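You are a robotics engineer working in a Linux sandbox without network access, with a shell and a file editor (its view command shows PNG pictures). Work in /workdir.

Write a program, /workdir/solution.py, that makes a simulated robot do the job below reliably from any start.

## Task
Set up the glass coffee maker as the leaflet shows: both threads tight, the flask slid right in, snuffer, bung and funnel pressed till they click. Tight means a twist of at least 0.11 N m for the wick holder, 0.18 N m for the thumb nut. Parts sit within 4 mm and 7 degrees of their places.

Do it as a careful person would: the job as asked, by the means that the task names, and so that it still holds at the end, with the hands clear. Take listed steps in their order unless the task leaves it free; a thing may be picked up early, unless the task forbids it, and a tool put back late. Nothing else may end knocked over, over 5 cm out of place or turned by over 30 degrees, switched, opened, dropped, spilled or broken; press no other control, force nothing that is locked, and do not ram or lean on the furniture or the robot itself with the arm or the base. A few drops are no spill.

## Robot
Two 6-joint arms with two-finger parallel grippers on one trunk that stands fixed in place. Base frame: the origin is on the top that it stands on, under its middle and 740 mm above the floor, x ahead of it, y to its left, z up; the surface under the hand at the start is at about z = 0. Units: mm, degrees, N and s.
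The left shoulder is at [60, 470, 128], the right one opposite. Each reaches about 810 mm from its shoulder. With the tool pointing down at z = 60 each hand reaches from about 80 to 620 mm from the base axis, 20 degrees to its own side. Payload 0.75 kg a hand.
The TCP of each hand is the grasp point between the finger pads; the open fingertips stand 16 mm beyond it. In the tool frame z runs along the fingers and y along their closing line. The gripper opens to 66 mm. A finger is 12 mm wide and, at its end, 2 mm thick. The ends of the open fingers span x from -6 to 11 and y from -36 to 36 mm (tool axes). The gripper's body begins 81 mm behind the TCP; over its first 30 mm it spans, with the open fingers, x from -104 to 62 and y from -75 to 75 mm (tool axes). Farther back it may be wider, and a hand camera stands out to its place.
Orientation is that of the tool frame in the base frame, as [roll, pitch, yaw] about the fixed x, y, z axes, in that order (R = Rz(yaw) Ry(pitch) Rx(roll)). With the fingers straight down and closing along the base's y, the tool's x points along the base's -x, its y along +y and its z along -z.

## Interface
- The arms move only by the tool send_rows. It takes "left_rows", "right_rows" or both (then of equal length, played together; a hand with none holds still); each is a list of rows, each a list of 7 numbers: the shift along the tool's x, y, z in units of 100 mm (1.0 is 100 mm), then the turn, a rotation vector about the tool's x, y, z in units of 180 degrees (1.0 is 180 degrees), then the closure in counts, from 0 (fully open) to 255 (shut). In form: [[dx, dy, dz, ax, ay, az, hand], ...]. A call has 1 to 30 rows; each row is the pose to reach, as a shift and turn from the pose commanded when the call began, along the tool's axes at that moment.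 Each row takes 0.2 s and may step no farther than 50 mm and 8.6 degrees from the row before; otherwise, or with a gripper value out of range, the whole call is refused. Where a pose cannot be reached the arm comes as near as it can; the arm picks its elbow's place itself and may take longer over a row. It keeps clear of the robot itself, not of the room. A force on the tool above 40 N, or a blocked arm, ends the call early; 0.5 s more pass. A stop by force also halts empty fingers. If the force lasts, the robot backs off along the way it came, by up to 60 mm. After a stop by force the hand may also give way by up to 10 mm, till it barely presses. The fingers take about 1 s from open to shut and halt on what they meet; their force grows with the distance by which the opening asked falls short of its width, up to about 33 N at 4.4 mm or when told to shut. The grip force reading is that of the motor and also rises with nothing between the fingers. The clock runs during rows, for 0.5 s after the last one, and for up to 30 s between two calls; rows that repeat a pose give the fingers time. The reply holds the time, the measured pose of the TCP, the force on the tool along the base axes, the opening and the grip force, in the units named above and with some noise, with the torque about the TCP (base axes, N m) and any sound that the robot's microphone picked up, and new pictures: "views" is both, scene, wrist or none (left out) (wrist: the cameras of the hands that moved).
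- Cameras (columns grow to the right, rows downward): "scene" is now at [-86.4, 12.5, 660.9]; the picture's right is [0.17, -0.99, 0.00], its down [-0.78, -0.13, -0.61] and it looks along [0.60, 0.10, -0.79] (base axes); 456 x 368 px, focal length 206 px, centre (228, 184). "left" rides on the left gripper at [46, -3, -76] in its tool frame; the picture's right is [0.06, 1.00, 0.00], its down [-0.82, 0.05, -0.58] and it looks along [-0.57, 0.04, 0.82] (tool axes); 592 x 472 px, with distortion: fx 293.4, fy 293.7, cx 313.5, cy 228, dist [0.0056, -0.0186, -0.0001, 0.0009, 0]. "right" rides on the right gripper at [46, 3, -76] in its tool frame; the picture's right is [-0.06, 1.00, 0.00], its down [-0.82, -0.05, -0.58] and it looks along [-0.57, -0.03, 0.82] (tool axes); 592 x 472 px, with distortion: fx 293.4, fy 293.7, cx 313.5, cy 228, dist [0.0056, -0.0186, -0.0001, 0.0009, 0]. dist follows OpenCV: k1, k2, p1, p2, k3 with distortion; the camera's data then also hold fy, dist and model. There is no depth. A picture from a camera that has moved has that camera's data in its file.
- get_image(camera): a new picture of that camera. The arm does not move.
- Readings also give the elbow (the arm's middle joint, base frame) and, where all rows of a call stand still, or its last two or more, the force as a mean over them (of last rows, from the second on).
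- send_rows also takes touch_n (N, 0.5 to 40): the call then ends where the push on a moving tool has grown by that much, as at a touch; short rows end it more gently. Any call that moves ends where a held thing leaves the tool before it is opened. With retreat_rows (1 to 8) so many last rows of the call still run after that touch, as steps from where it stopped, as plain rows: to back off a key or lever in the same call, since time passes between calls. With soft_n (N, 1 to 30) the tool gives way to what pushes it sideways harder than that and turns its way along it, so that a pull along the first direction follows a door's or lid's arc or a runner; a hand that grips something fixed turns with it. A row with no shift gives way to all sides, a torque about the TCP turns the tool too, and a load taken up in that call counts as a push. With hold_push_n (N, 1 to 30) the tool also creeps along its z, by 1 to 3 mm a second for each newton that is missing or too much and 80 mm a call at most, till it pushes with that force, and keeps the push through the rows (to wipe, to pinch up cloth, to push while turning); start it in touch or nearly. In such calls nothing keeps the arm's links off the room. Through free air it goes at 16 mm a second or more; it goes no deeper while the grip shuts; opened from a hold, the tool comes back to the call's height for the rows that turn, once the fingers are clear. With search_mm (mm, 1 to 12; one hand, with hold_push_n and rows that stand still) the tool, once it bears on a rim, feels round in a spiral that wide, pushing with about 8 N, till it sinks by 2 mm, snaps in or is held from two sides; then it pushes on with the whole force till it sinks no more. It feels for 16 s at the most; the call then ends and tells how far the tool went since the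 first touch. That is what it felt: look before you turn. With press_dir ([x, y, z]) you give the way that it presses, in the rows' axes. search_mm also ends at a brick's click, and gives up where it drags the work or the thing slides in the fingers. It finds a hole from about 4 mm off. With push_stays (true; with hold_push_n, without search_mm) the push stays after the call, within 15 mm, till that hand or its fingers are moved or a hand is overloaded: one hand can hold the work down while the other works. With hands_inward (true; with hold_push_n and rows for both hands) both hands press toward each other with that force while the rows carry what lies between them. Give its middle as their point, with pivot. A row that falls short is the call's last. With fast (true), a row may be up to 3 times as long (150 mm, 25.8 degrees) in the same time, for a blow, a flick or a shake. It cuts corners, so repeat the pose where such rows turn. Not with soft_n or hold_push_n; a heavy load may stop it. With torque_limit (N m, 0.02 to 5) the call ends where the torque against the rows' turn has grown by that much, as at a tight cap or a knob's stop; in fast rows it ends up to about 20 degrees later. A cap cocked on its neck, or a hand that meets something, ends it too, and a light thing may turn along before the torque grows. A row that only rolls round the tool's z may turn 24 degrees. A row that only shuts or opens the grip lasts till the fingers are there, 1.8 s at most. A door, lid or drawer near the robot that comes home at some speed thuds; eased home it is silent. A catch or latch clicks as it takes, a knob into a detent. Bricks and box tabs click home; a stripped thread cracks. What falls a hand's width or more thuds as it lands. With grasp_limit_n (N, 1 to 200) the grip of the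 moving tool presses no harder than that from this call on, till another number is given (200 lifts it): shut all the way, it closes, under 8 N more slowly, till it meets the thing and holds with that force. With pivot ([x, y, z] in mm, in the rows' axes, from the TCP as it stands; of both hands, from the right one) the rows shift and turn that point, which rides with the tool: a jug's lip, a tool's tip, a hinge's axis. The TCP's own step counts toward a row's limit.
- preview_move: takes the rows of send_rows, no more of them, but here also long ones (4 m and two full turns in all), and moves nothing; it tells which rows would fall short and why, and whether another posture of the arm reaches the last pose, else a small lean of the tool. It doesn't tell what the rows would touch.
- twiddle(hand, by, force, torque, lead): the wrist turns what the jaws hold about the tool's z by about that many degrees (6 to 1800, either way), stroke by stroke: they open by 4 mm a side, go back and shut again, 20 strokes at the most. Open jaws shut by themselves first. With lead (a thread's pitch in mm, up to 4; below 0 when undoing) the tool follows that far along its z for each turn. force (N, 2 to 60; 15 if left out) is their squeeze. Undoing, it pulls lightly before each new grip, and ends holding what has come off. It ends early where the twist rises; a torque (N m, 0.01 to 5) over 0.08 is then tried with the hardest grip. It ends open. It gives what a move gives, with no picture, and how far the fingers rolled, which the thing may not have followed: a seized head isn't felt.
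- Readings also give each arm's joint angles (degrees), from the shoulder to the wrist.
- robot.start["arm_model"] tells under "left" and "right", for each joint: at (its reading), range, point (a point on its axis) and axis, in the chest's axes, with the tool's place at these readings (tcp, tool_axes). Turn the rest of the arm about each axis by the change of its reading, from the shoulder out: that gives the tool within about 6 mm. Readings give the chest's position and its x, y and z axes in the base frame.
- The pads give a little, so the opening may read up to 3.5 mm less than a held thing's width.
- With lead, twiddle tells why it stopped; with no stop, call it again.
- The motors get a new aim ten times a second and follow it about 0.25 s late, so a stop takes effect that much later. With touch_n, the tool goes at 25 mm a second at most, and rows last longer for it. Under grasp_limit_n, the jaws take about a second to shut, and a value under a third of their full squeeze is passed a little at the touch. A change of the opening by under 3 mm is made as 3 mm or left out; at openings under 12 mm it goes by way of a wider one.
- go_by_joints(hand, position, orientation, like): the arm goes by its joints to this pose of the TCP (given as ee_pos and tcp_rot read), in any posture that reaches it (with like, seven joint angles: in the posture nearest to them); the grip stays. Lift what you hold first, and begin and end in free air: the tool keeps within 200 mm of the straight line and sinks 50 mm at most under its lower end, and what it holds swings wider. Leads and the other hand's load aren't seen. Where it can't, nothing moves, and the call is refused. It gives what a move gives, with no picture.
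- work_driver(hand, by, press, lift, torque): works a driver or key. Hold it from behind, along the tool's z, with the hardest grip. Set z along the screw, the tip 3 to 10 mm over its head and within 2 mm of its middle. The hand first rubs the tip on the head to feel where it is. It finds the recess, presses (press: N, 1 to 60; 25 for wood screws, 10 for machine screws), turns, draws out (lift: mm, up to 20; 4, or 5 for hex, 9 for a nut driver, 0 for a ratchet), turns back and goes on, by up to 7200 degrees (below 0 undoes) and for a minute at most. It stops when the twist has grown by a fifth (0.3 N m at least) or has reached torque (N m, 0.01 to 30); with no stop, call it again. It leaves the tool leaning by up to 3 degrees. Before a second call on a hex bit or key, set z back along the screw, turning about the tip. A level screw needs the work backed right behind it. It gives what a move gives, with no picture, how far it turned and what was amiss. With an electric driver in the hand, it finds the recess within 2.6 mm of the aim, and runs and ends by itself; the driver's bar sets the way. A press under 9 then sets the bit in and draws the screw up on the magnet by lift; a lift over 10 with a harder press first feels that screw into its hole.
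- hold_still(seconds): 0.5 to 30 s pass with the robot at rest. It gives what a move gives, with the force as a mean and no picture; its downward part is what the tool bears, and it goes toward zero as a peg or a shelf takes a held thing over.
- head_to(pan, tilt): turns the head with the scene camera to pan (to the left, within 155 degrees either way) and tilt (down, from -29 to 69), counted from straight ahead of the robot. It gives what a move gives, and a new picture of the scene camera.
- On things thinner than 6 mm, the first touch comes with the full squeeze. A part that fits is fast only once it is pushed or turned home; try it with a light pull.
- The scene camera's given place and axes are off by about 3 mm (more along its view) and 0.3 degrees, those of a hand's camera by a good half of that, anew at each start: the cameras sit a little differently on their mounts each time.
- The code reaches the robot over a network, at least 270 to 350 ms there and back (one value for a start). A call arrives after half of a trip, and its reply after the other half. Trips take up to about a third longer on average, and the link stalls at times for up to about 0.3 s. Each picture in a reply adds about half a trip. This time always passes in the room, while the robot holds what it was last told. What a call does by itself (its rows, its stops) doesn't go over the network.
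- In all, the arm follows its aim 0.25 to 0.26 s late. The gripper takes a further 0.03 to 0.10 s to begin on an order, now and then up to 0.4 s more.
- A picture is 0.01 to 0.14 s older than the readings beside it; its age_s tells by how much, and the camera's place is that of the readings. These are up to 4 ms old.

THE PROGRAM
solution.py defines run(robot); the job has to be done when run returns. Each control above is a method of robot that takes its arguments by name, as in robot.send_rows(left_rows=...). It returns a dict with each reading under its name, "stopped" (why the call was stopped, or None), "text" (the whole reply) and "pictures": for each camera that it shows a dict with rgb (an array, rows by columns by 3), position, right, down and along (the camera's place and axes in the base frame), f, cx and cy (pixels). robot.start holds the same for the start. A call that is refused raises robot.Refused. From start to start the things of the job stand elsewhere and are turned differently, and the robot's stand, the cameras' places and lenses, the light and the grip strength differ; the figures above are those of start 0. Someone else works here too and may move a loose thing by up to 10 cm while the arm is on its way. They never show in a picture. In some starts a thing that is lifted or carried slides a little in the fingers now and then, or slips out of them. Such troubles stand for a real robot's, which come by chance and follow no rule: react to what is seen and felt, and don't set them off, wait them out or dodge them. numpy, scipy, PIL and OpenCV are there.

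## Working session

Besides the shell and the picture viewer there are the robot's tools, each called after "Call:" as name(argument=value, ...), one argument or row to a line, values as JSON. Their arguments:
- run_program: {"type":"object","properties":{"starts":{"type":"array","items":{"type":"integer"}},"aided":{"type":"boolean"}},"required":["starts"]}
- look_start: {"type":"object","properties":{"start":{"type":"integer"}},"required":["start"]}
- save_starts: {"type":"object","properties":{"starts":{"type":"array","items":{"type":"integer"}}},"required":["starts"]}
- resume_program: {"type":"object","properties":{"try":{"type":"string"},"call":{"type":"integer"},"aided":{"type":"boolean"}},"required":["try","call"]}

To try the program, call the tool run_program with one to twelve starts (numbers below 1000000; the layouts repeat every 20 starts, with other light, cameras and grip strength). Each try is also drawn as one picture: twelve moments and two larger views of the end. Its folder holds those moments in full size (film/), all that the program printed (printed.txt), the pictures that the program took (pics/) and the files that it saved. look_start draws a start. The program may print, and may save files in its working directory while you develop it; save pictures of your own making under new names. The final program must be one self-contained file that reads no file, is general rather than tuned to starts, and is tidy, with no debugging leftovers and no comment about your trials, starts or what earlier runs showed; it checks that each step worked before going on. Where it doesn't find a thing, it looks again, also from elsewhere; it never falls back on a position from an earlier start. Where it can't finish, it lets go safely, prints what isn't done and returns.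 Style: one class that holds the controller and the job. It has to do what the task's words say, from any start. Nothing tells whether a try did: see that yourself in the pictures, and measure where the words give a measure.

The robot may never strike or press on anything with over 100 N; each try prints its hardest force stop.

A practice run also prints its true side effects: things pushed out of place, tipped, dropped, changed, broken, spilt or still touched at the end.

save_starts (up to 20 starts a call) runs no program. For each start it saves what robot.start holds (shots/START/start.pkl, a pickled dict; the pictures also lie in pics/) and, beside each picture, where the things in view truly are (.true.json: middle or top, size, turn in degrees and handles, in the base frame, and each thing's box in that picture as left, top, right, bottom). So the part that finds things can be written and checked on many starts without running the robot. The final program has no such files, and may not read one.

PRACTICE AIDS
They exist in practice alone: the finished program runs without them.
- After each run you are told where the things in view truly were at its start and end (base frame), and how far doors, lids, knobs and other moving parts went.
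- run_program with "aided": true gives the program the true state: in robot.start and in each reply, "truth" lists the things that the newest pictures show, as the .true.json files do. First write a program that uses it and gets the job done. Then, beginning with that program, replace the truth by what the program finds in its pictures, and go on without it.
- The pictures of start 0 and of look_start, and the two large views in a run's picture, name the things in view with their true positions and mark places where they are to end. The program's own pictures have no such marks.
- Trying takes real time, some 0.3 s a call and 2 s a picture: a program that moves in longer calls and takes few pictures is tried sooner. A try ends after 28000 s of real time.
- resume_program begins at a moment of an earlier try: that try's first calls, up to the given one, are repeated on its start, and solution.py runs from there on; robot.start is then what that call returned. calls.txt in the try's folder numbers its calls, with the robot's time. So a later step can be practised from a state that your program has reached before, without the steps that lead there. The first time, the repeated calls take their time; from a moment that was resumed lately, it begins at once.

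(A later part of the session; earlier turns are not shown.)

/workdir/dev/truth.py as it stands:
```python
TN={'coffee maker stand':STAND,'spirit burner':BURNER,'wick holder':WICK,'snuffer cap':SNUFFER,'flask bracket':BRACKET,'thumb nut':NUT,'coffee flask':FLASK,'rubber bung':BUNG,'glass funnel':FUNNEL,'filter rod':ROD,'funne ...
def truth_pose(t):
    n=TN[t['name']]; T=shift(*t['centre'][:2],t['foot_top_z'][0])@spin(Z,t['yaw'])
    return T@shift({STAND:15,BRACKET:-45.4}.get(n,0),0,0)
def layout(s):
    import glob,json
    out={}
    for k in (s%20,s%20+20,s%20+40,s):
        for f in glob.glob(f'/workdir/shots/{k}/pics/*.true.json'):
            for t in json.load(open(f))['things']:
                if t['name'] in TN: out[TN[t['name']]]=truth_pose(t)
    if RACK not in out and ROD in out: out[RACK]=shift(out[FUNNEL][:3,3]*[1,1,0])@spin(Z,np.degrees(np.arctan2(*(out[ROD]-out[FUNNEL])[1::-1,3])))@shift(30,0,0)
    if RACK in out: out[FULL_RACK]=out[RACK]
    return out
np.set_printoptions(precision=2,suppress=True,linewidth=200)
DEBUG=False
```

```bash
cd /workdir && wc -l src/*.py dev/harness.py dev/m1.py && cat mk.sh && cat dev/m1.py && cat dev/harness.py
```

```text
   237 src/a_geometry.py
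   180 src/b_shapes.py
   198 src/c_vision.py
   103 src/d_task.py
   380 src/e_world.py
   263 src/f_motion.py
    74 src/g_survey.py
   432 src/h_skills.py
    78 dev/harness.py
     8 dev/m1.py
  1953 total
cat src/[a-z]_*.py ${1:+dev/harness.py dev/$1.py} > solution.py; python3 -c "import solution"
rm -f log.txt looks.pkl sends.pkl

def run(robot):
    j=make(robot)
    try: j.work()
    except SystemExit: pass
    except RuntimeError as e: print(e)
    except Exception: print(traceback.format_exc(limit=-2))
    print(f'end t{j.robot.clock:.0f} wall {time.time()-T0:.0f} cpu {time.process_time():.0f}')


import pickle, time, os, sys, copy, traceback, resource, glob
exec(open('/workdir/dev/truth.py').read())
KEYS=('parent','base','bias','doubt','joints','gap','opening','table','leaflet','wood','read_tool','order','slack','shoulder','lost','sides','turned','tightness','daring','heard')
LOG=open('log.txt','w')
def log(*a): print(*a,file=LOG,flush=True)
class Proxy:
    def __init__(s,robot,calls=0): s.robot=robot; s.calls=calls; s.start=robot.start; s.Refused=robot.Refused; s.truth={}; s.clock=robot.start.get('clock',0); s.take(robot.start)
    def take(s,r):
        for t in r.get('truth') or []:
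            if t['name'] in TN: s.truth[TN[t['name']]]=t
    def __getattr__(s,name):
        def call(**a):
            st=[f.name for f in traceback.extract_stack()[:-1] if f.name not in ('call','run','work','persist','<module>','send','view','step','ease','_run_code','_run_module_as_main','go_to_best','follow')][-4:]
            try: r=getattr(s.robot,name)(**a)
            except s.Refused as e: log('  REFUSED',name,e); raise
            s.calls+=1; s.take(r); s.clock=r.get('clock',s.clock)
            odd=[l[:230] for l in r['text'].split('\n') if l and not l.startswith(('left_','right_','clock','chest','head','truth','left joints','right joints','taken'))]
            if name!='get_image':
                h='left' if 'left_rows' in a else 'right' if 'right_rows' in a else s.__dict__.get('hand','left'); s.hand=h
                log(f"{s.calls} t{s.clock:.0f} {'/'.join(st)} {h[0]} n{len(a.get(h+'_rows',[]))} p{np.array(r[h+'_ee_pos'])} F{np.array(r[h+'_force'])} T{np.array(r[h+'_torque'])} g{r[h+'_finger_gap']}",*['\n   ~ '+o for o in odd])
            return r
        return call
class Dev(CoffeeMakerJob):
    nlook=0
    def state(self): return copy.deepcopy({k:getattr(self,k) for k in KEYS})
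    def view(self,camera,picture=None):
        r=self.robot.get_image(camera=camera); p=r['pictures'][camera]; self.nlook+=1
        pickle.dump(dict(camera=camera,picture={**p,'rgb':cv2.imencode('.png',p['rgb'])[1]},state=self.state(),truth=r.get('truth'),call=self.robot.calls),LOOKS); LOOKS.flush()
        log(f"{self.robot.calls} LOOK {self.nlook-1} {camera}",'/'.join([f.name for f in traceback.extract_stack()[:-1] if f.name not in('look','step','run','work','persist')][-3:]))
        return CoffeeMakerJob.view(self,camera,p)
    def err(self,n):
        t=self.robot.truth.get(n)
        if t is None: return ''
        c=moved(self.pose(n),(SKINS[n].min(0)+SKINS[n].max(0))/2*[n in ANGULAR,0,1])
        return f"err{(c-t['centre']).round(1)} tilt {lean_of(self.pose(n)):.1f}/{t['tilt']}"+(f" yaw {wrap(heading_of(self.pose(n))-t['yaw']):.1f}" if n in ANGULAR else '')
    def sight(self,view,name):
        self.last=None; ok=CoffeeMakerJob.sight(self,view,name)
        if self.last:
            f,m,e,prior,spread,sl=self.last; d=six_of(inv(prior)@f.pose)
            log(f"      {name:13s}{'ok' if ok else 'NO'} n{f.shown} fit{f.fit:.2f} ev{e:.0f} chi{d@np.linalg.solve(spread,d):.0f} d{norm(f.pose[:3,3]):.0f} mv{d.round(1)}"+f" SLID{sl}"*(sl>0),self.err(name))
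        return ok
    def find(self,view):
        lost=set(self.lost); f=CoffeeMakerJob.find(self,view)
        if lost: log('      lost',sorted(lost),'found',f)
        return f
    def misfit(self,name,offset=np.zeros(3)):
        m=CoffeeMakerJob.misfit(self,name,offset); log('      misfit',name,m[0],f"lean {m[1]:.1f} doubt {norm(self.doubt_at_nose(name)):.2f}"); return m
    def send(self,hand,orders,**o):
        rec=dict(hand=hand,o0=self.order[hand].copy(),orders=np.array(orders),q0=self.joints[hand].copy(),slack=self.slack[hand].copy(),held=self.held(hand),by=[f.name for f in traceback.extract_stack()[-4:-1]])
        try: return CoffeeMakerJob.send(self,hand,orders,**o)
        finally: pickle.dump({**rec,'q1':self.joints[hand],'F':self.reply[hand+'_force'],'T':self.reply[hand+'_torque'],'call':self.robot.calls,'stopped':self.reply['stopped']},SENDS); SENDS.flush()
    def twist(self,hand):
        t=CoffeeMakerJob.twist(self,hand); log(f'      twist {t:.3f}',*[round(v) for v in self.turned.values()]); return t
    def go_to_best(self,h,p,c):
        t=time.process_time(); b=CoffeeMakerJob.go_to_best(self,h,p,c); log(f"      went {h} chart{chart(self.shoulder[h],p[b]).round()} cost {c[b]:.0f} cpu {time.process_time()-t:.1f}"); return b
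    def persist(self,action,name):
        def step(name):
            pickle.dump(dict(state=self.state(),calls=self.robot.calls,clock=self.robot.clock,read=[self.reply[h+'_ee_pos'] for h in HANDS],step=(action.__name__,name),turn=self.random),open(f'ck_{self.robot.calls}.pkl','wb'))
            log(f'=== {action.__name__} {name} call {self.robot.calls} t{self.robot.clock:.0f} wall {time.time()-T0:.0f} cpu {time.process_time():.0f}')
            try: action(name)
            except Exception as e:
                log('!!!',e,[f.name for f in traceback.extract_tb(e.__traceback__)]); print(f'[{self.robot.calls}]',end=' '); raise
        if self.skip:
            if self.skip!=(action.__name__,name): return
            self.skip=None
        c=self.robot.calls; CoffeeMakerJob.persist(self,step,name)
        if self.robot.calls>c: print(f'{name[:4] if action.__name__=="install" else action.__name__}@{c}',end=' ',flush=True)
        if STOP==(action.__name__,name): raise SystemExit
    def begin(self):
        if not self.skip: CoffeeMakerJob.begin(self)
    skip=None
LOOKS=open('looks.pkl','wb'); SENDS=open('sends.pkl','wb'); T0=time.time(); STOP=None
def make(robot):
    if robot.start['clock']<1: return Dev(Proxy(robot))
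    c=pickle.loads(CK); j=Dev.__new__(Dev); CoffeeMakerJob.__init__(j,SimpleNamespace(start=c['start']))
    j.__dict__.update(c['state']); [j.resync(h) for h in HANDS]; j.robot=Proxy(robot,c['calls']); j.reply=robot.start; j.random=c['turn']; j.skip=c['step']; return j
```

```bash
cd /workdir && cat src/a_geometry.py src/b_shapes.py
```

```text
"""Set up the glass coffee maker with two arms.

Poses are 4 x 4 matrices; lengths are in mm, angles in degrees and forces in N.
"""
from collections import namedtuple
from contextlib import suppress
from functools import cache
from types import SimpleNamespace

import cv2
import numpy as np
from scipy.spatial.distance import cdist
from scipy.spatial.transform import Rotation

X, Y, Z = range(3)
UP = np.array([0.0, 0.0, 1.0])
PROBE, FREE = 1e-3, 1e3


# ------------------------------------------------------------------ poses

def shift(*offset):
    """Pure shift, given as three numbers or as an array of vectors."""
    offset = np.asarray(offset[0] if len(offset) == 1 else offset, float)
    pose = np.tile(np.eye(4), offset.shape[:-1] + (1, 1))
    pose[..., :3, 3] = offset
    return pose


def spin(axis, degrees):
    """Pure turn about X, Y or Z."""
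    angle = np.radians(np.asarray(degrees, float))
    i, j = (axis + 1) % 3, (axis + 2) % 3
    pose = np.tile(np.eye(4), angle.shape + (1, 1))
    pose[..., i, i] = pose[..., j, j] = np.cos(angle)
    pose[..., j, i] = np.sin(angle)
    pose[..., i, j] = -np.sin(angle)
    return pose


def nudge(six):
    """The pose with this shift and rotation vector."""
    six = np.asarray(six, float)
    pose = shift(six[..., :3])
    pose[..., :3, :3] = Rotation.from_rotvec(np.radians(six[..., 3:])).as_matrix()
    return pose


def six_of(pose):
    """The shift and rotation vector of a pose."""
    turn = Rotation.from_matrix(pose[..., :3, :3]).as_rotvec()
    return np.concatenate([pose[..., :3, 3], np.degrees(turn)], -1)


def scatter(doubts, frame=np.eye(4)):
    """The covariance of a pose, from standard deviations along and about the axes of a frame given in its own."""
    moves = six_of(frame @ nudge(PROBE * np.diag(doubts)) @ inv(frame)) / PROBE
    return moves.T @ moves


def facing(point, direction):
    """A frame at a point with its z axis along a direction."""
    return (shift(point) @ spin(Z, np.degrees(np.arctan2(direction[1], direction[0])))
            @ spin(Y, np.degrees(np.arctan2(norm(direction[:2]), direction[2]))))


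def carry(pose, points):
    return points @ np.swapaxes(pose[..., :3, :3], -1, -2) + pose[..., None, :3, 3]


def line(start, end, mm, degrees):
    """Poses on the straight way from start to end, at most these steps apart."""
    way = six_of(inv(start) @ end)
    count = int(max(norm(way[:3]) / mm, norm(way[3:]) / degrees)) + 1
    return start @ nudge(np.arange(1, count + 1)[:, None] / count * way)


def moved(pose, point):
    return (pose @ [*point, 1])[..., :3]


def lean_of(pose):
    """How far a pose's z axis is from upright."""
    return np.degrees(np.arccos(np.clip(pose[..., 2, 2], -1, 1)))


def tipped(pose):
    return 5 < lean_of(pose) < 178


def level_frame(pose):
    """The table's axes at a pose's origin, given in that pose's own."""
    return inv(pose) @ shift(pose[:3, 3])


def heading_of(pose):
    return np.degrees(np.arctan2(pose[..., 1, 0], pose[..., 0, 0]))


def wrap(degrees):
    return (np.asarray(degrees) + 180) % 360 - 180


def norm(vectors):
    return np.linalg.norm(vectors, axis=-1)


def unit(vectors):
    return vectors / np.maximum(norm(vectors), 1e-9)[..., None]


inv = np.linalg.inv


# -------------------------------------------------------------------- arm

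HANDS = ("left", "right")
OTHER = {"left": "right", "right": "left"}
UPPER_ARM = np.array([59.55, 0.0, 300.0])
FOREARM, HAND_LENGTH = 300.0, 199.8
JOINT_AXES = (Z, Y, Y, Z, Y, Z)
JOINT_OFFSETS = shift([(0, 0, 0), (0, 0, 0), UPPER_ARM, (0, 0, FOREARM), (0, 0, 0), (0, 0, 0)])
JOINT_LOW = np.array([-170.0, -60, 14, -170, 12, -170])
JOINT_HIGH = np.array([170.0, 66, 170, 170, 122, 170])
JOINT_EFFORT = np.array([1.0, 1.0, 0.8, 0.5, 0.5, 0.3])
LINK_WEIGHTS = ((1, 7.8, (42, 0, 210)), (2, 7.4, (0, 0, 165)), (5, 9.3, (-6, 0, 90)))
FRICTION = np.array([0.31, 0.21, 0.25, 0.08, 0.1, 0.27])
LOAD_FRICTION = np.array([0.0, 0.07, 0.06, 0, 0, 0])
LEAST_TURN = np.array([0.25, 0.08, 0.08, 0, 0, 0.4])
SAG = np.array([0.0, 0.15, 0.15, 1.3, 0.6, 0.0])
COMPLIANCE = np.degrees(1 / np.array([43.0, 265, 227, 20, 37.1, 22]))
CHART_SCALE = np.array([6.0, 1, 1, 1.2, 3, 3])
WIDEST = 66.0
PAD = shift(0, 0, 8)


def links(shoulder, joints):
    """The frames after each joint and, last, that of the tool."""
    frames = [shift(shoulder)]
    for k, axis in enumerate(JOINT_AXES):
        frames.append(frames[-1] @ JOINT_OFFSETS[k] @ spin(axis, joints[..., k]))
    return np.stack(frames[1:] + [frames[-1] @ shift(0, 0, HAND_LENGTH)], -3)


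def twists(frames):
    """Per joint, the motion (shift at the origin, turn) that one radian of it gives."""
    axes = np.stack([frames[..., k, :3, axis] for k, axis in enumerate(JOINT_AXES)], -2)
    return np.concatenate([np.cross(frames[..., :6, :3, 3], axes), axes], -1)


def joint_torques(frames, point, force):
    """The torques (N m) that a force at a point exerts on the joints."""
    wrench = np.concatenate([np.broadcast_to(force, point.shape), np.cross(point, force)], -1)
    return (twists(frames) @ wrench[..., None])[..., 0] / 1000


def own_weight(joints):
    frames = links(np.zeros(3), joints)
    return sum(joint_torques(frames, moved(frames[..., link, :, :], centre), -weight * UP)
               * (np.arange(6) <= link) for link, weight, centre in LINK_WEIGHTS)


def friction(joints):
    """How far the joints trail their orders."""
    return FRICTION + LOAD_FRICTION * np.abs(own_weight(joints))


def inverse(shoulder, pose):
    """The joints for a tool pose, elbow up and wrist bent forward."""
    wrist = pose[..., :3, 3] - HAND_LENGTH * pose[..., :3, 2] - shoulder
    upper, crank = norm(UPPER_ARM), np.arctan2(UPPER_ARM[0], UPPER_ARM[2])
    bend = np.arccos(np.clip((norm(wrist) ** 2 - upper ** 2 - FOREARM ** 2) / (2 * upper * FOREARM), -1, 1))
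    lean = (np.arctan2(norm(wrist[..., :2]), wrist[..., 2]) - crank
            - np.arctan2(FOREARM * np.sin(bend), upper + FOREARM * np.cos(bend)))
    arm = np.degrees([np.arctan2(wrist[..., 1], wrist[..., 0]), lean, bend + crank])
    rest = np.swapaxes(spin(Z, arm[0]) @ spin(Y, arm[1] + arm[2]), -1, -2) @ pose
    hand = np.degrees([np.arctan2(rest[..., 1, 2], rest[..., 0, 2]), np.arccos(np.clip(rest[..., 2, 2], -1, 1)),
                       np.arctan2(rest[..., 2, 1], -rest[..., 2, 0])])
    return np.stack([*arm, *hand], -1)


def joint_room(joints):
    """Degrees to the nearest end of a joint's range; of the reach that is left, 3 mm count as a degree."""
    return np.minimum(np.minimum(joints - JOINT_LOW, JOINT_HIGH - joints).min(-1), (joints[..., 2] - 11) ** 2 / 130)


def chart(shoulder, pose):
    """A tool pose as azimuth, radius and height round a shoulder, heading from that azimuth, bank and tilt."""
    x, y, z = pose[:3, 3] - shoulder
    azimuth, heading, bank, tilt = np.degrees([np.arctan2(y, x), np.arctan2(-pose[0, 1], pose[1, 1]),
                                               np.arcsin(pose[2, 1]), np.arctan2(-pose[2, 0], -pose[2, 2])])
    return np.array([azimuth, np.hypot(x, y), z, wrap(heading - azimuth), bank, tilt])


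def unchart(shoulder, charted):
    azimuth, radius, z, heading, bank, tilt = np.moveaxis(charted, -1, 0)
    return (shift(shoulder) @ spin(Z, azimuth) @ shift(np.stack([radius, 0 * z, z], -1))
            @ spin(Z, heading) @ spin(X, bank) @ spin(Y, 180 - tilt))


def hand_pose(point, heading, tilt):
    """The tool with its pads at a point, closing level; tilt swings the fingers from straight down toward heading."""
    return shift(point) @ spin(Z, heading) @ spin(Y, 180 - np.asarray(tilt, float)) @ inv(PAD)


def paired(balls):
    """Balls (x, y, z, radius) and their mirror images across y."""
    balls = np.array(balls, float)
    return np.vstack([balls, balls * [1, -1, 1, 1]])


def finger_balls(gap):
    return paired([(1.5 + edge * x, gap / 2 + y, z, radius) for edge in (-1, 1) for x, y, z, radius in (
        (5.5, 1, 14, 2), (6, 2, 8, 2.5), (7.5, 2.5, 1, 3), (9, 4, -8, 4), (11, 5, -19, 5.5), (13, 7, -32, 7.5),
        (15, 10, -48, 11), (12, 14, -68, 16))])


def finger_slices(gap):
    """The corners of convex pieces that make up the fingers."""
    cuts = [[(3 + edge * width, gap / 2 + y, z) for edge in (-1, 1) for y in (0, thickness)]
            for z, width, thickness in FINGER_CUTS]
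    pieces = np.array([near + far for near, far in zip(cuts, cuts[1:])])
    return np.vstack([pieces, pieces * [1, -1, 1]])


FINGER_CUTS = ((16, 6, 2), (6, 8.5, 4.6), (-10, 12, 8.7), (-28, 17, 13.3), (-42, 23, 17), (-46, 22, 42), (-72, 22, 42))
HAND_BALLS = np.vstack([
    [(48, 0, -80, 15), (28, 0, -88, 13), (0, 0, -100, 22), (-45, 0, -125, 20), (0, 0, -130, 36), (0, 0, -165, 34),
     (0, 0, -200, 38)],
    paired([(-72, 8, -120, 19), (-92, 12, -104, 20), (-102, 12, -122, 19)]),
    paired([(x, y, -96, 15) for x in (-8, 8) for y in (20, 42, 63)])])
ARM_BALLS = ([(1, (0, 0, z), 32) for z in range(60, 271, 30)] + [(1, (0, 0, 300), 42), (2, (0, 0, 0), 45)]
             + [(2, (0, 0, z), 30 if z < 150 else 36) for z in range(30, 271, 30)])
ARM_END, HAND_END = len(ARM_BALLS), len(ARM_BALLS) + len(HAND_BALLS)
FIXED_BALLS = np.vstack([
    paired([(60, 470, 10, 112), (60, 470, 110, 85), (-50, 470, 10, 68), (-100, 470, 10, 68), (-145, 470, 10, 68)]),
    [(0, 0, 20, 54)] + [(-0.25 * z, 0, z, 19) for z in range(60, 560, 12)]])


# ----------------------------------------------------------------- shapes

STAND, BURNER, WICK, SNUFFER = "stand", "burner", "wick holder", "snuffer"
BRACKET, NUT, FLASK, BUNG = "bracket", "thumb nut", "flask", "bung"
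FUNNEL, ROD, LID, RACK, FULL_RACK = "funnel", "filter rod", "lid", "funnel holder", "holder with funnel and rod"
THINGS = (STAND, BURNER, WICK, SNUFFER, BRACKET, NUT, FLASK, BUNG, FUNNEL, ROD, LID, RACK)
POST = shift(-72, 0, 0)
FIELD_SCALE, FIELD_RIM = 3, 12


def solid(paint, outline, heights=None, frame=np.eye(4)):
    """A body turned from an (r, z) outline or, with heights, drawn up from an (x, y) outline."""
    outline = np.array(outline, float)
    drawn = outline.copy()
    if heights is None:
        drawn[drawn[:, 0] == 0, 0] = -FIELD_RIM
    corner = drawn.min(0) - FIELD_RIM
    size = np.ceil((drawn.max(0) + FIELD_RIM - corner) * FIELD_SCALE).astype(int)
    inside = np.zeros(size[::-1], np.uint8)
    cv2.fillPoly(inside, [np.round((drawn - corner) * FIELD_SCALE).astype(np.int32)], 1)
    field = cv2.distanceTransform(1 - inside, cv2.DIST_L2, 5) - cv2.distanceTransform(inside, cv2.DIST_L2, 5)
    return SimpleNamespace(paint=paint, outline=outline, heights=heights, frame=frame, unframe=inv(frame),
                           corner=corner, field=field.T / FIELD_SCALE)


def box(paint, xs, ys, zs):
    return solid(paint, [(xs[0], ys[0]), (xs[1], ys[0]), (xs[1], ys[1]), (xs[0], ys[1])], zs)


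def placed(solids, pose):
    return [SimpleNamespace(**{**vars(body), "frame": pose @ body.frame, "unframe": body.unframe @ inv(pose)})
            for body in solids]


def arc(x, y, radius, start, end, count):
    angles = np.radians(np.linspace(start, end, count))
    return list(zip(x + radius * np.cos(angles), y + radius * np.sin(angles)))


def mirrored(half):
    return half + [(x, -y) for x, y in half[::-1]]


def distance_to(solids, points):
    """Signed distance from points to a shape; a solid painted None is a hole in those before it."""
    distance = np.full(points.shape[:-1], np.inf)
    for body in solids:
        local = points @ body.unframe[:3, :3].T + body.unframe[:3, 3]
        flat = local[..., :2] if body.heights else np.stack([norm(local[..., :2]), local[..., 2]], -1)
        cell = (flat - body.corner) * FIELD_SCALE
        nearest = np.clip(cell, 0, np.array(body.field.shape) - 1)
        index = np.rint(nearest).astype(int)
        gap = body.field[index[..., 0], index[..., 1]] + norm(cell - nearest) / FIELD_SCALE
        if body.heights:
            beyond = np.maximum(body.heights[0] - local[..., 2], local[..., 2] - body.heights[1])
            gap = np.hypot(np.maximum(gap, 0), np.maximum(beyond, 0)) + np.minimum(np.maximum(gap, beyond), 0)
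        distance = np.minimum(distance, gap) if body.paint else np.maximum(distance, -gap)
    return distance


def rim_points(outline, step):
    """Points along a closed outline, with the outward normals."""
    sides = np.roll(outline, -1, 0) - outline
    ends = np.cumsum(norm(sides))
    along = np.arange(step / 2, ends[-1], step)
    side = np.searchsorted(ends, along)
    forward = unit(sides[side])
    return outline[side] + sides[side] + (along - ends[side])[:, None] * forward, forward[:, ::-1] * [1, -1]


@cache
def skin(name, step):
    """Evenly spread points on a thing's surface, with their normals and paints."""
    points, normals, paints = [], [], []
    for body in filter(lambda body: body.paint, SHAPES[name]):
        rim, outward = rim_points(body.outline, step)
        if body.heights:
            low, high = body.heights
            levels = np.linspace(low, high, 2 * int((high - low) / step + 1) + 1)[1::2]
            rows = [(*at, z, *out, 0) for at, out in zip(rim, outward) for z in levels]
            stride = max(1, round(step * FIELD_SCALE))
            grid = np.argwhere(body.field[::stride, ::stride] < -0.5) * stride / FIELD_SCALE + body.corner
            rows += [(*at, z, 0, 0, out) for at in grid for z, out in ((low, -1), (high, 1))]
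        else:
            rows = [(r * c, r * s, z, nr * c, nr * s, nz) for (r, z), (nr, nz) in zip(rim, outward) if r > 0.1
                    for c, s in arc(0, 0, 1, z * 40, z * 40 + 360, int(6.3 * r / step) + 3)[1:]]
        rows = np.array(rows).reshape(-1, 6)
        points.append(carry(body.frame, rows[:, :3]))
        normals.append(rows[:, 3:] @ body.frame[:3, :3].T)
        paints += [body.paint] * len(rows)
    return np.vstack(points), np.vstack(normals), np.array(paints)


def spread_out(points, count):
    """Some of the points, each as far as may be from those before it."""
    chosen = [points[norm(points).argmax()]]
    while len(chosen) < count:
        chosen.append(points[cdist(points, chosen).min(1).argmax()])
    return np.array(chosen)


def contour(solids, eye, step):
    """Points on a shape's edges and silhouettes, each with the normal of the plane through its edge and the eye."""
    points, tangents = [], []
    for body in solids:
        viewpoint = moved(body.unframe, eye)
        sides = unit(np.roll(body.outline, -1, 0) - body.outline)
        sharp = (sides * np.roll(sides, 1, 0)).sum(1) < 0.88
        rim, outward = rim_points(body.outline, step)
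        if body.heights:
            facing = ((viewpoint[:2] - body.outline) * sides[:, ::-1]) @ [1, -1] > 0
            rows = [(*at, z, -out[1], out[0], 0) for at, out in zip(rim, outward) for z in body.heights]
            rows += [(*at, z, 0, 0, 1) for at in body.outline[sharp | (facing != np.roll(facing, 1))]
                     for z in np.arange(body.heights[0] + step / 2, body.heights[1], step)]
        else:
            rows = [(r * c, r * s, z, -s, c, 0) for r, z in body.outline[sharp] if r > 1
                    for c, s in arc(0, 0, 1, 0, 360, int(6.3 * r / step) + 5)[1:]]
            bearing, distance = np.arctan2(viewpoint[1], viewpoint[0]), norm(viewpoint[:2])
            for (r, z), (nr, nz) in zip(rim, outward):
                reach = r * nr - nz * (viewpoint[2] - z)
                if r > 0.5 and abs(reach) < abs(nr) * distance:
                    rows += [(r * np.cos(angle), r * np.sin(angle), z, -nz * np.cos(angle), -nz * np.sin(angle), nr)
                             for angle in bearing + np.arccos(reach / nr / distance) * np.array([-1, 1])]
        rows = np.array(rows).reshape(-1, 6)
        points.append(carry(body.frame, rows[:, :3]))
        tangents.append(rows[:, 3:] @ body.frame[:3, :3].T)
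    points = np.vstack(points)
    return points, unit(np.cross(np.vstack(tangents), points - eye))


SHAPES = {
    STAND: [
        solid("steel", mirrored(arc(0, 0, 62, 2, 156.3, 40) + [(-88, 16.7), (-92, 11.7)]), (0, 11.7)),
        solid(None, [(0, 5), (27.8, 5), (27.8, 11.7), (0, 11.7)]),
        solid("steel", [(0, 11.7), (10.8, 11.7), (6.9, 22.9), (6.9, 174), (11.7, 174), (11.7, 176.5), (0, 176.5)],
              frame=POST),
        box("steel", (-76.6, -67.4), (-4.6, 4.6), (176.5, 193.9)),
        solid("steel", [(0, 193.9), (2.4, 193.9), (2.4, 207), (0, 207)], frame=POST)],
    BURNER: [solid("copper", [(0, 0), (25.8, 0), (25.8, 22), (20.3, 26), (10.9, 26), (10.9, 36), (7.85, 36), (7.85, 26),
                              (0, 26)])],
    WICK: [
        solid("brass", [(0, 0), (15.3, 0), (15.3, 14.8), (4.6, 14.8), (4.6, 21.6), (0, 21.6)]),
        solid("white", [(0, 21.6), (3.3, 21.6), (3.3, 27), (0, 27)])],
    SNUFFER: [solid("steel", [(0, 0), (9, 0), (9, 15.3), (5, 17.4), (0, 18)])],
    NUT: [solid("brass", [(0, 0), (9, 0), (9, 13.3), (13.9, 13.3), (13.9, 22.7), (0, 23)])],
    BUNG: [solid("red", [(7, 0), (14.8, 0), (14.8, 13.9), (20.7, 13.9), (20.7, 23.8), (8.7, 23.8), (7, 21.8)])],
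    FLASK: [
        solid("glass", [(0, 0)] + arc(0, 35.6, 40, -62, 62, 14) + [(18.3, 110.2), (0, 110.2)]),
        solid("dark", [(18.6, 110.2), (25.9, 110.2), (25.9, 125), (18.6, 125)])],
    LID: [solid("dark", [(0, 0), (30.7, 0), (30.7, 5.5), (37, 5.5), (37, 8.5), (5.2, 12.2), (5.2, 25.5)]
                + arc(7.5, 28.5, 3, -90, 0, 5) + arc(6.5, 29.4, 4, 0, 90, 6) + [(0, 33.4)])],
    BRACKET: [
        solid("dark", mirrored([(12.4, 8.6), (9.4, 11.6), (-9.6, 11.6), (-12.6, 8.6)]), (0, 20)),
        box(None, (-4.8, 4.8), (-4.8, 4.8), (0, 20)),
        solid("dark", mirrored(arc(72.2, 0, 19.9, 175, 90, 10) + [(95.4, 19.9), (103.4, 23.9), (103.4, 28)]
                               + arc(72.2, 0, 28, 90, 161.5, 10) + [(12.4, 8.9)]), (0, 10))],
    FUNNEL: [
        solid("glass", [(4.3, 0), (6.8, 0), (6.8, 112), (14, 112), (14, 127), (19.5, 128), (24.5, 131), (28.8, 136),
                        (32.2, 143), (34.3, 150), (35, 159), (35, 217.5), (32.8, 217.5), (32.8, 159), (30, 144),
                        (23, 133), (4.3, 130)]),
        solid("white", [(35.1, 201.5), (35.4, 201.5), (35.4, 204.5), (35.1, 204.5)])],
    ROD: [solid("white", [(0, 0), (3, 0), (3, 43), (17, 43), (17, 45), (10.5, 53), (3, 53), (3, 100.6), (6.5, 102.6),
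                          (6.5, 117), (0, 117)])],
    RACK: [
        box("wood", (-75, 75), (-40, 40), (0, 11.5)), box("wood", (-58, -4), (-23.5, 23), (119, 130)),
        box("wood", (-58, -4), (-23.5, 23), (40, 50)), box("wood", (-58, -4), (23, 33.6), (11.5, 130)),
        box("wood", (30.5, 69.5), (-22, 17), (11.5, 60))],
}
IN_RACK = {FUNNEL: shift(-30, 0, 18), ROD: shift(50, 0, 16)}
ANGULAR = (STAND, BRACKET, RACK, FULL_RACK)
SHAPES[FULL_RACK] = SHAPES[RACK] + [body for name, seat in IN_RACK.items() for body in placed(SHAPES[name], seat)]
TRUNK = [solid("dark", [(0, 0), (45, 0), (45, 90), (0, 90)]),
         solid("dark", [(0, 0), (32, 0), (32, 700), (0, 700)], frame=spin(Y, -8))]
ARM_BASE = [solid("dark", [(0, 0), (116, 0), (110, 60), (108, 150), (60, 185), (0, 185)])]
SKINS = {name: skin(name, 4)[0] for name in SHAPES}
HULLS = {name: spread_out(points, 60) for name, points in SKINS.items()}
GIRTH = {name: norm(points[:, :2]).max() for name, points in SKINS.items()}
BULK = {name: norm(points).max() for name, points in SKINS.items()}
```

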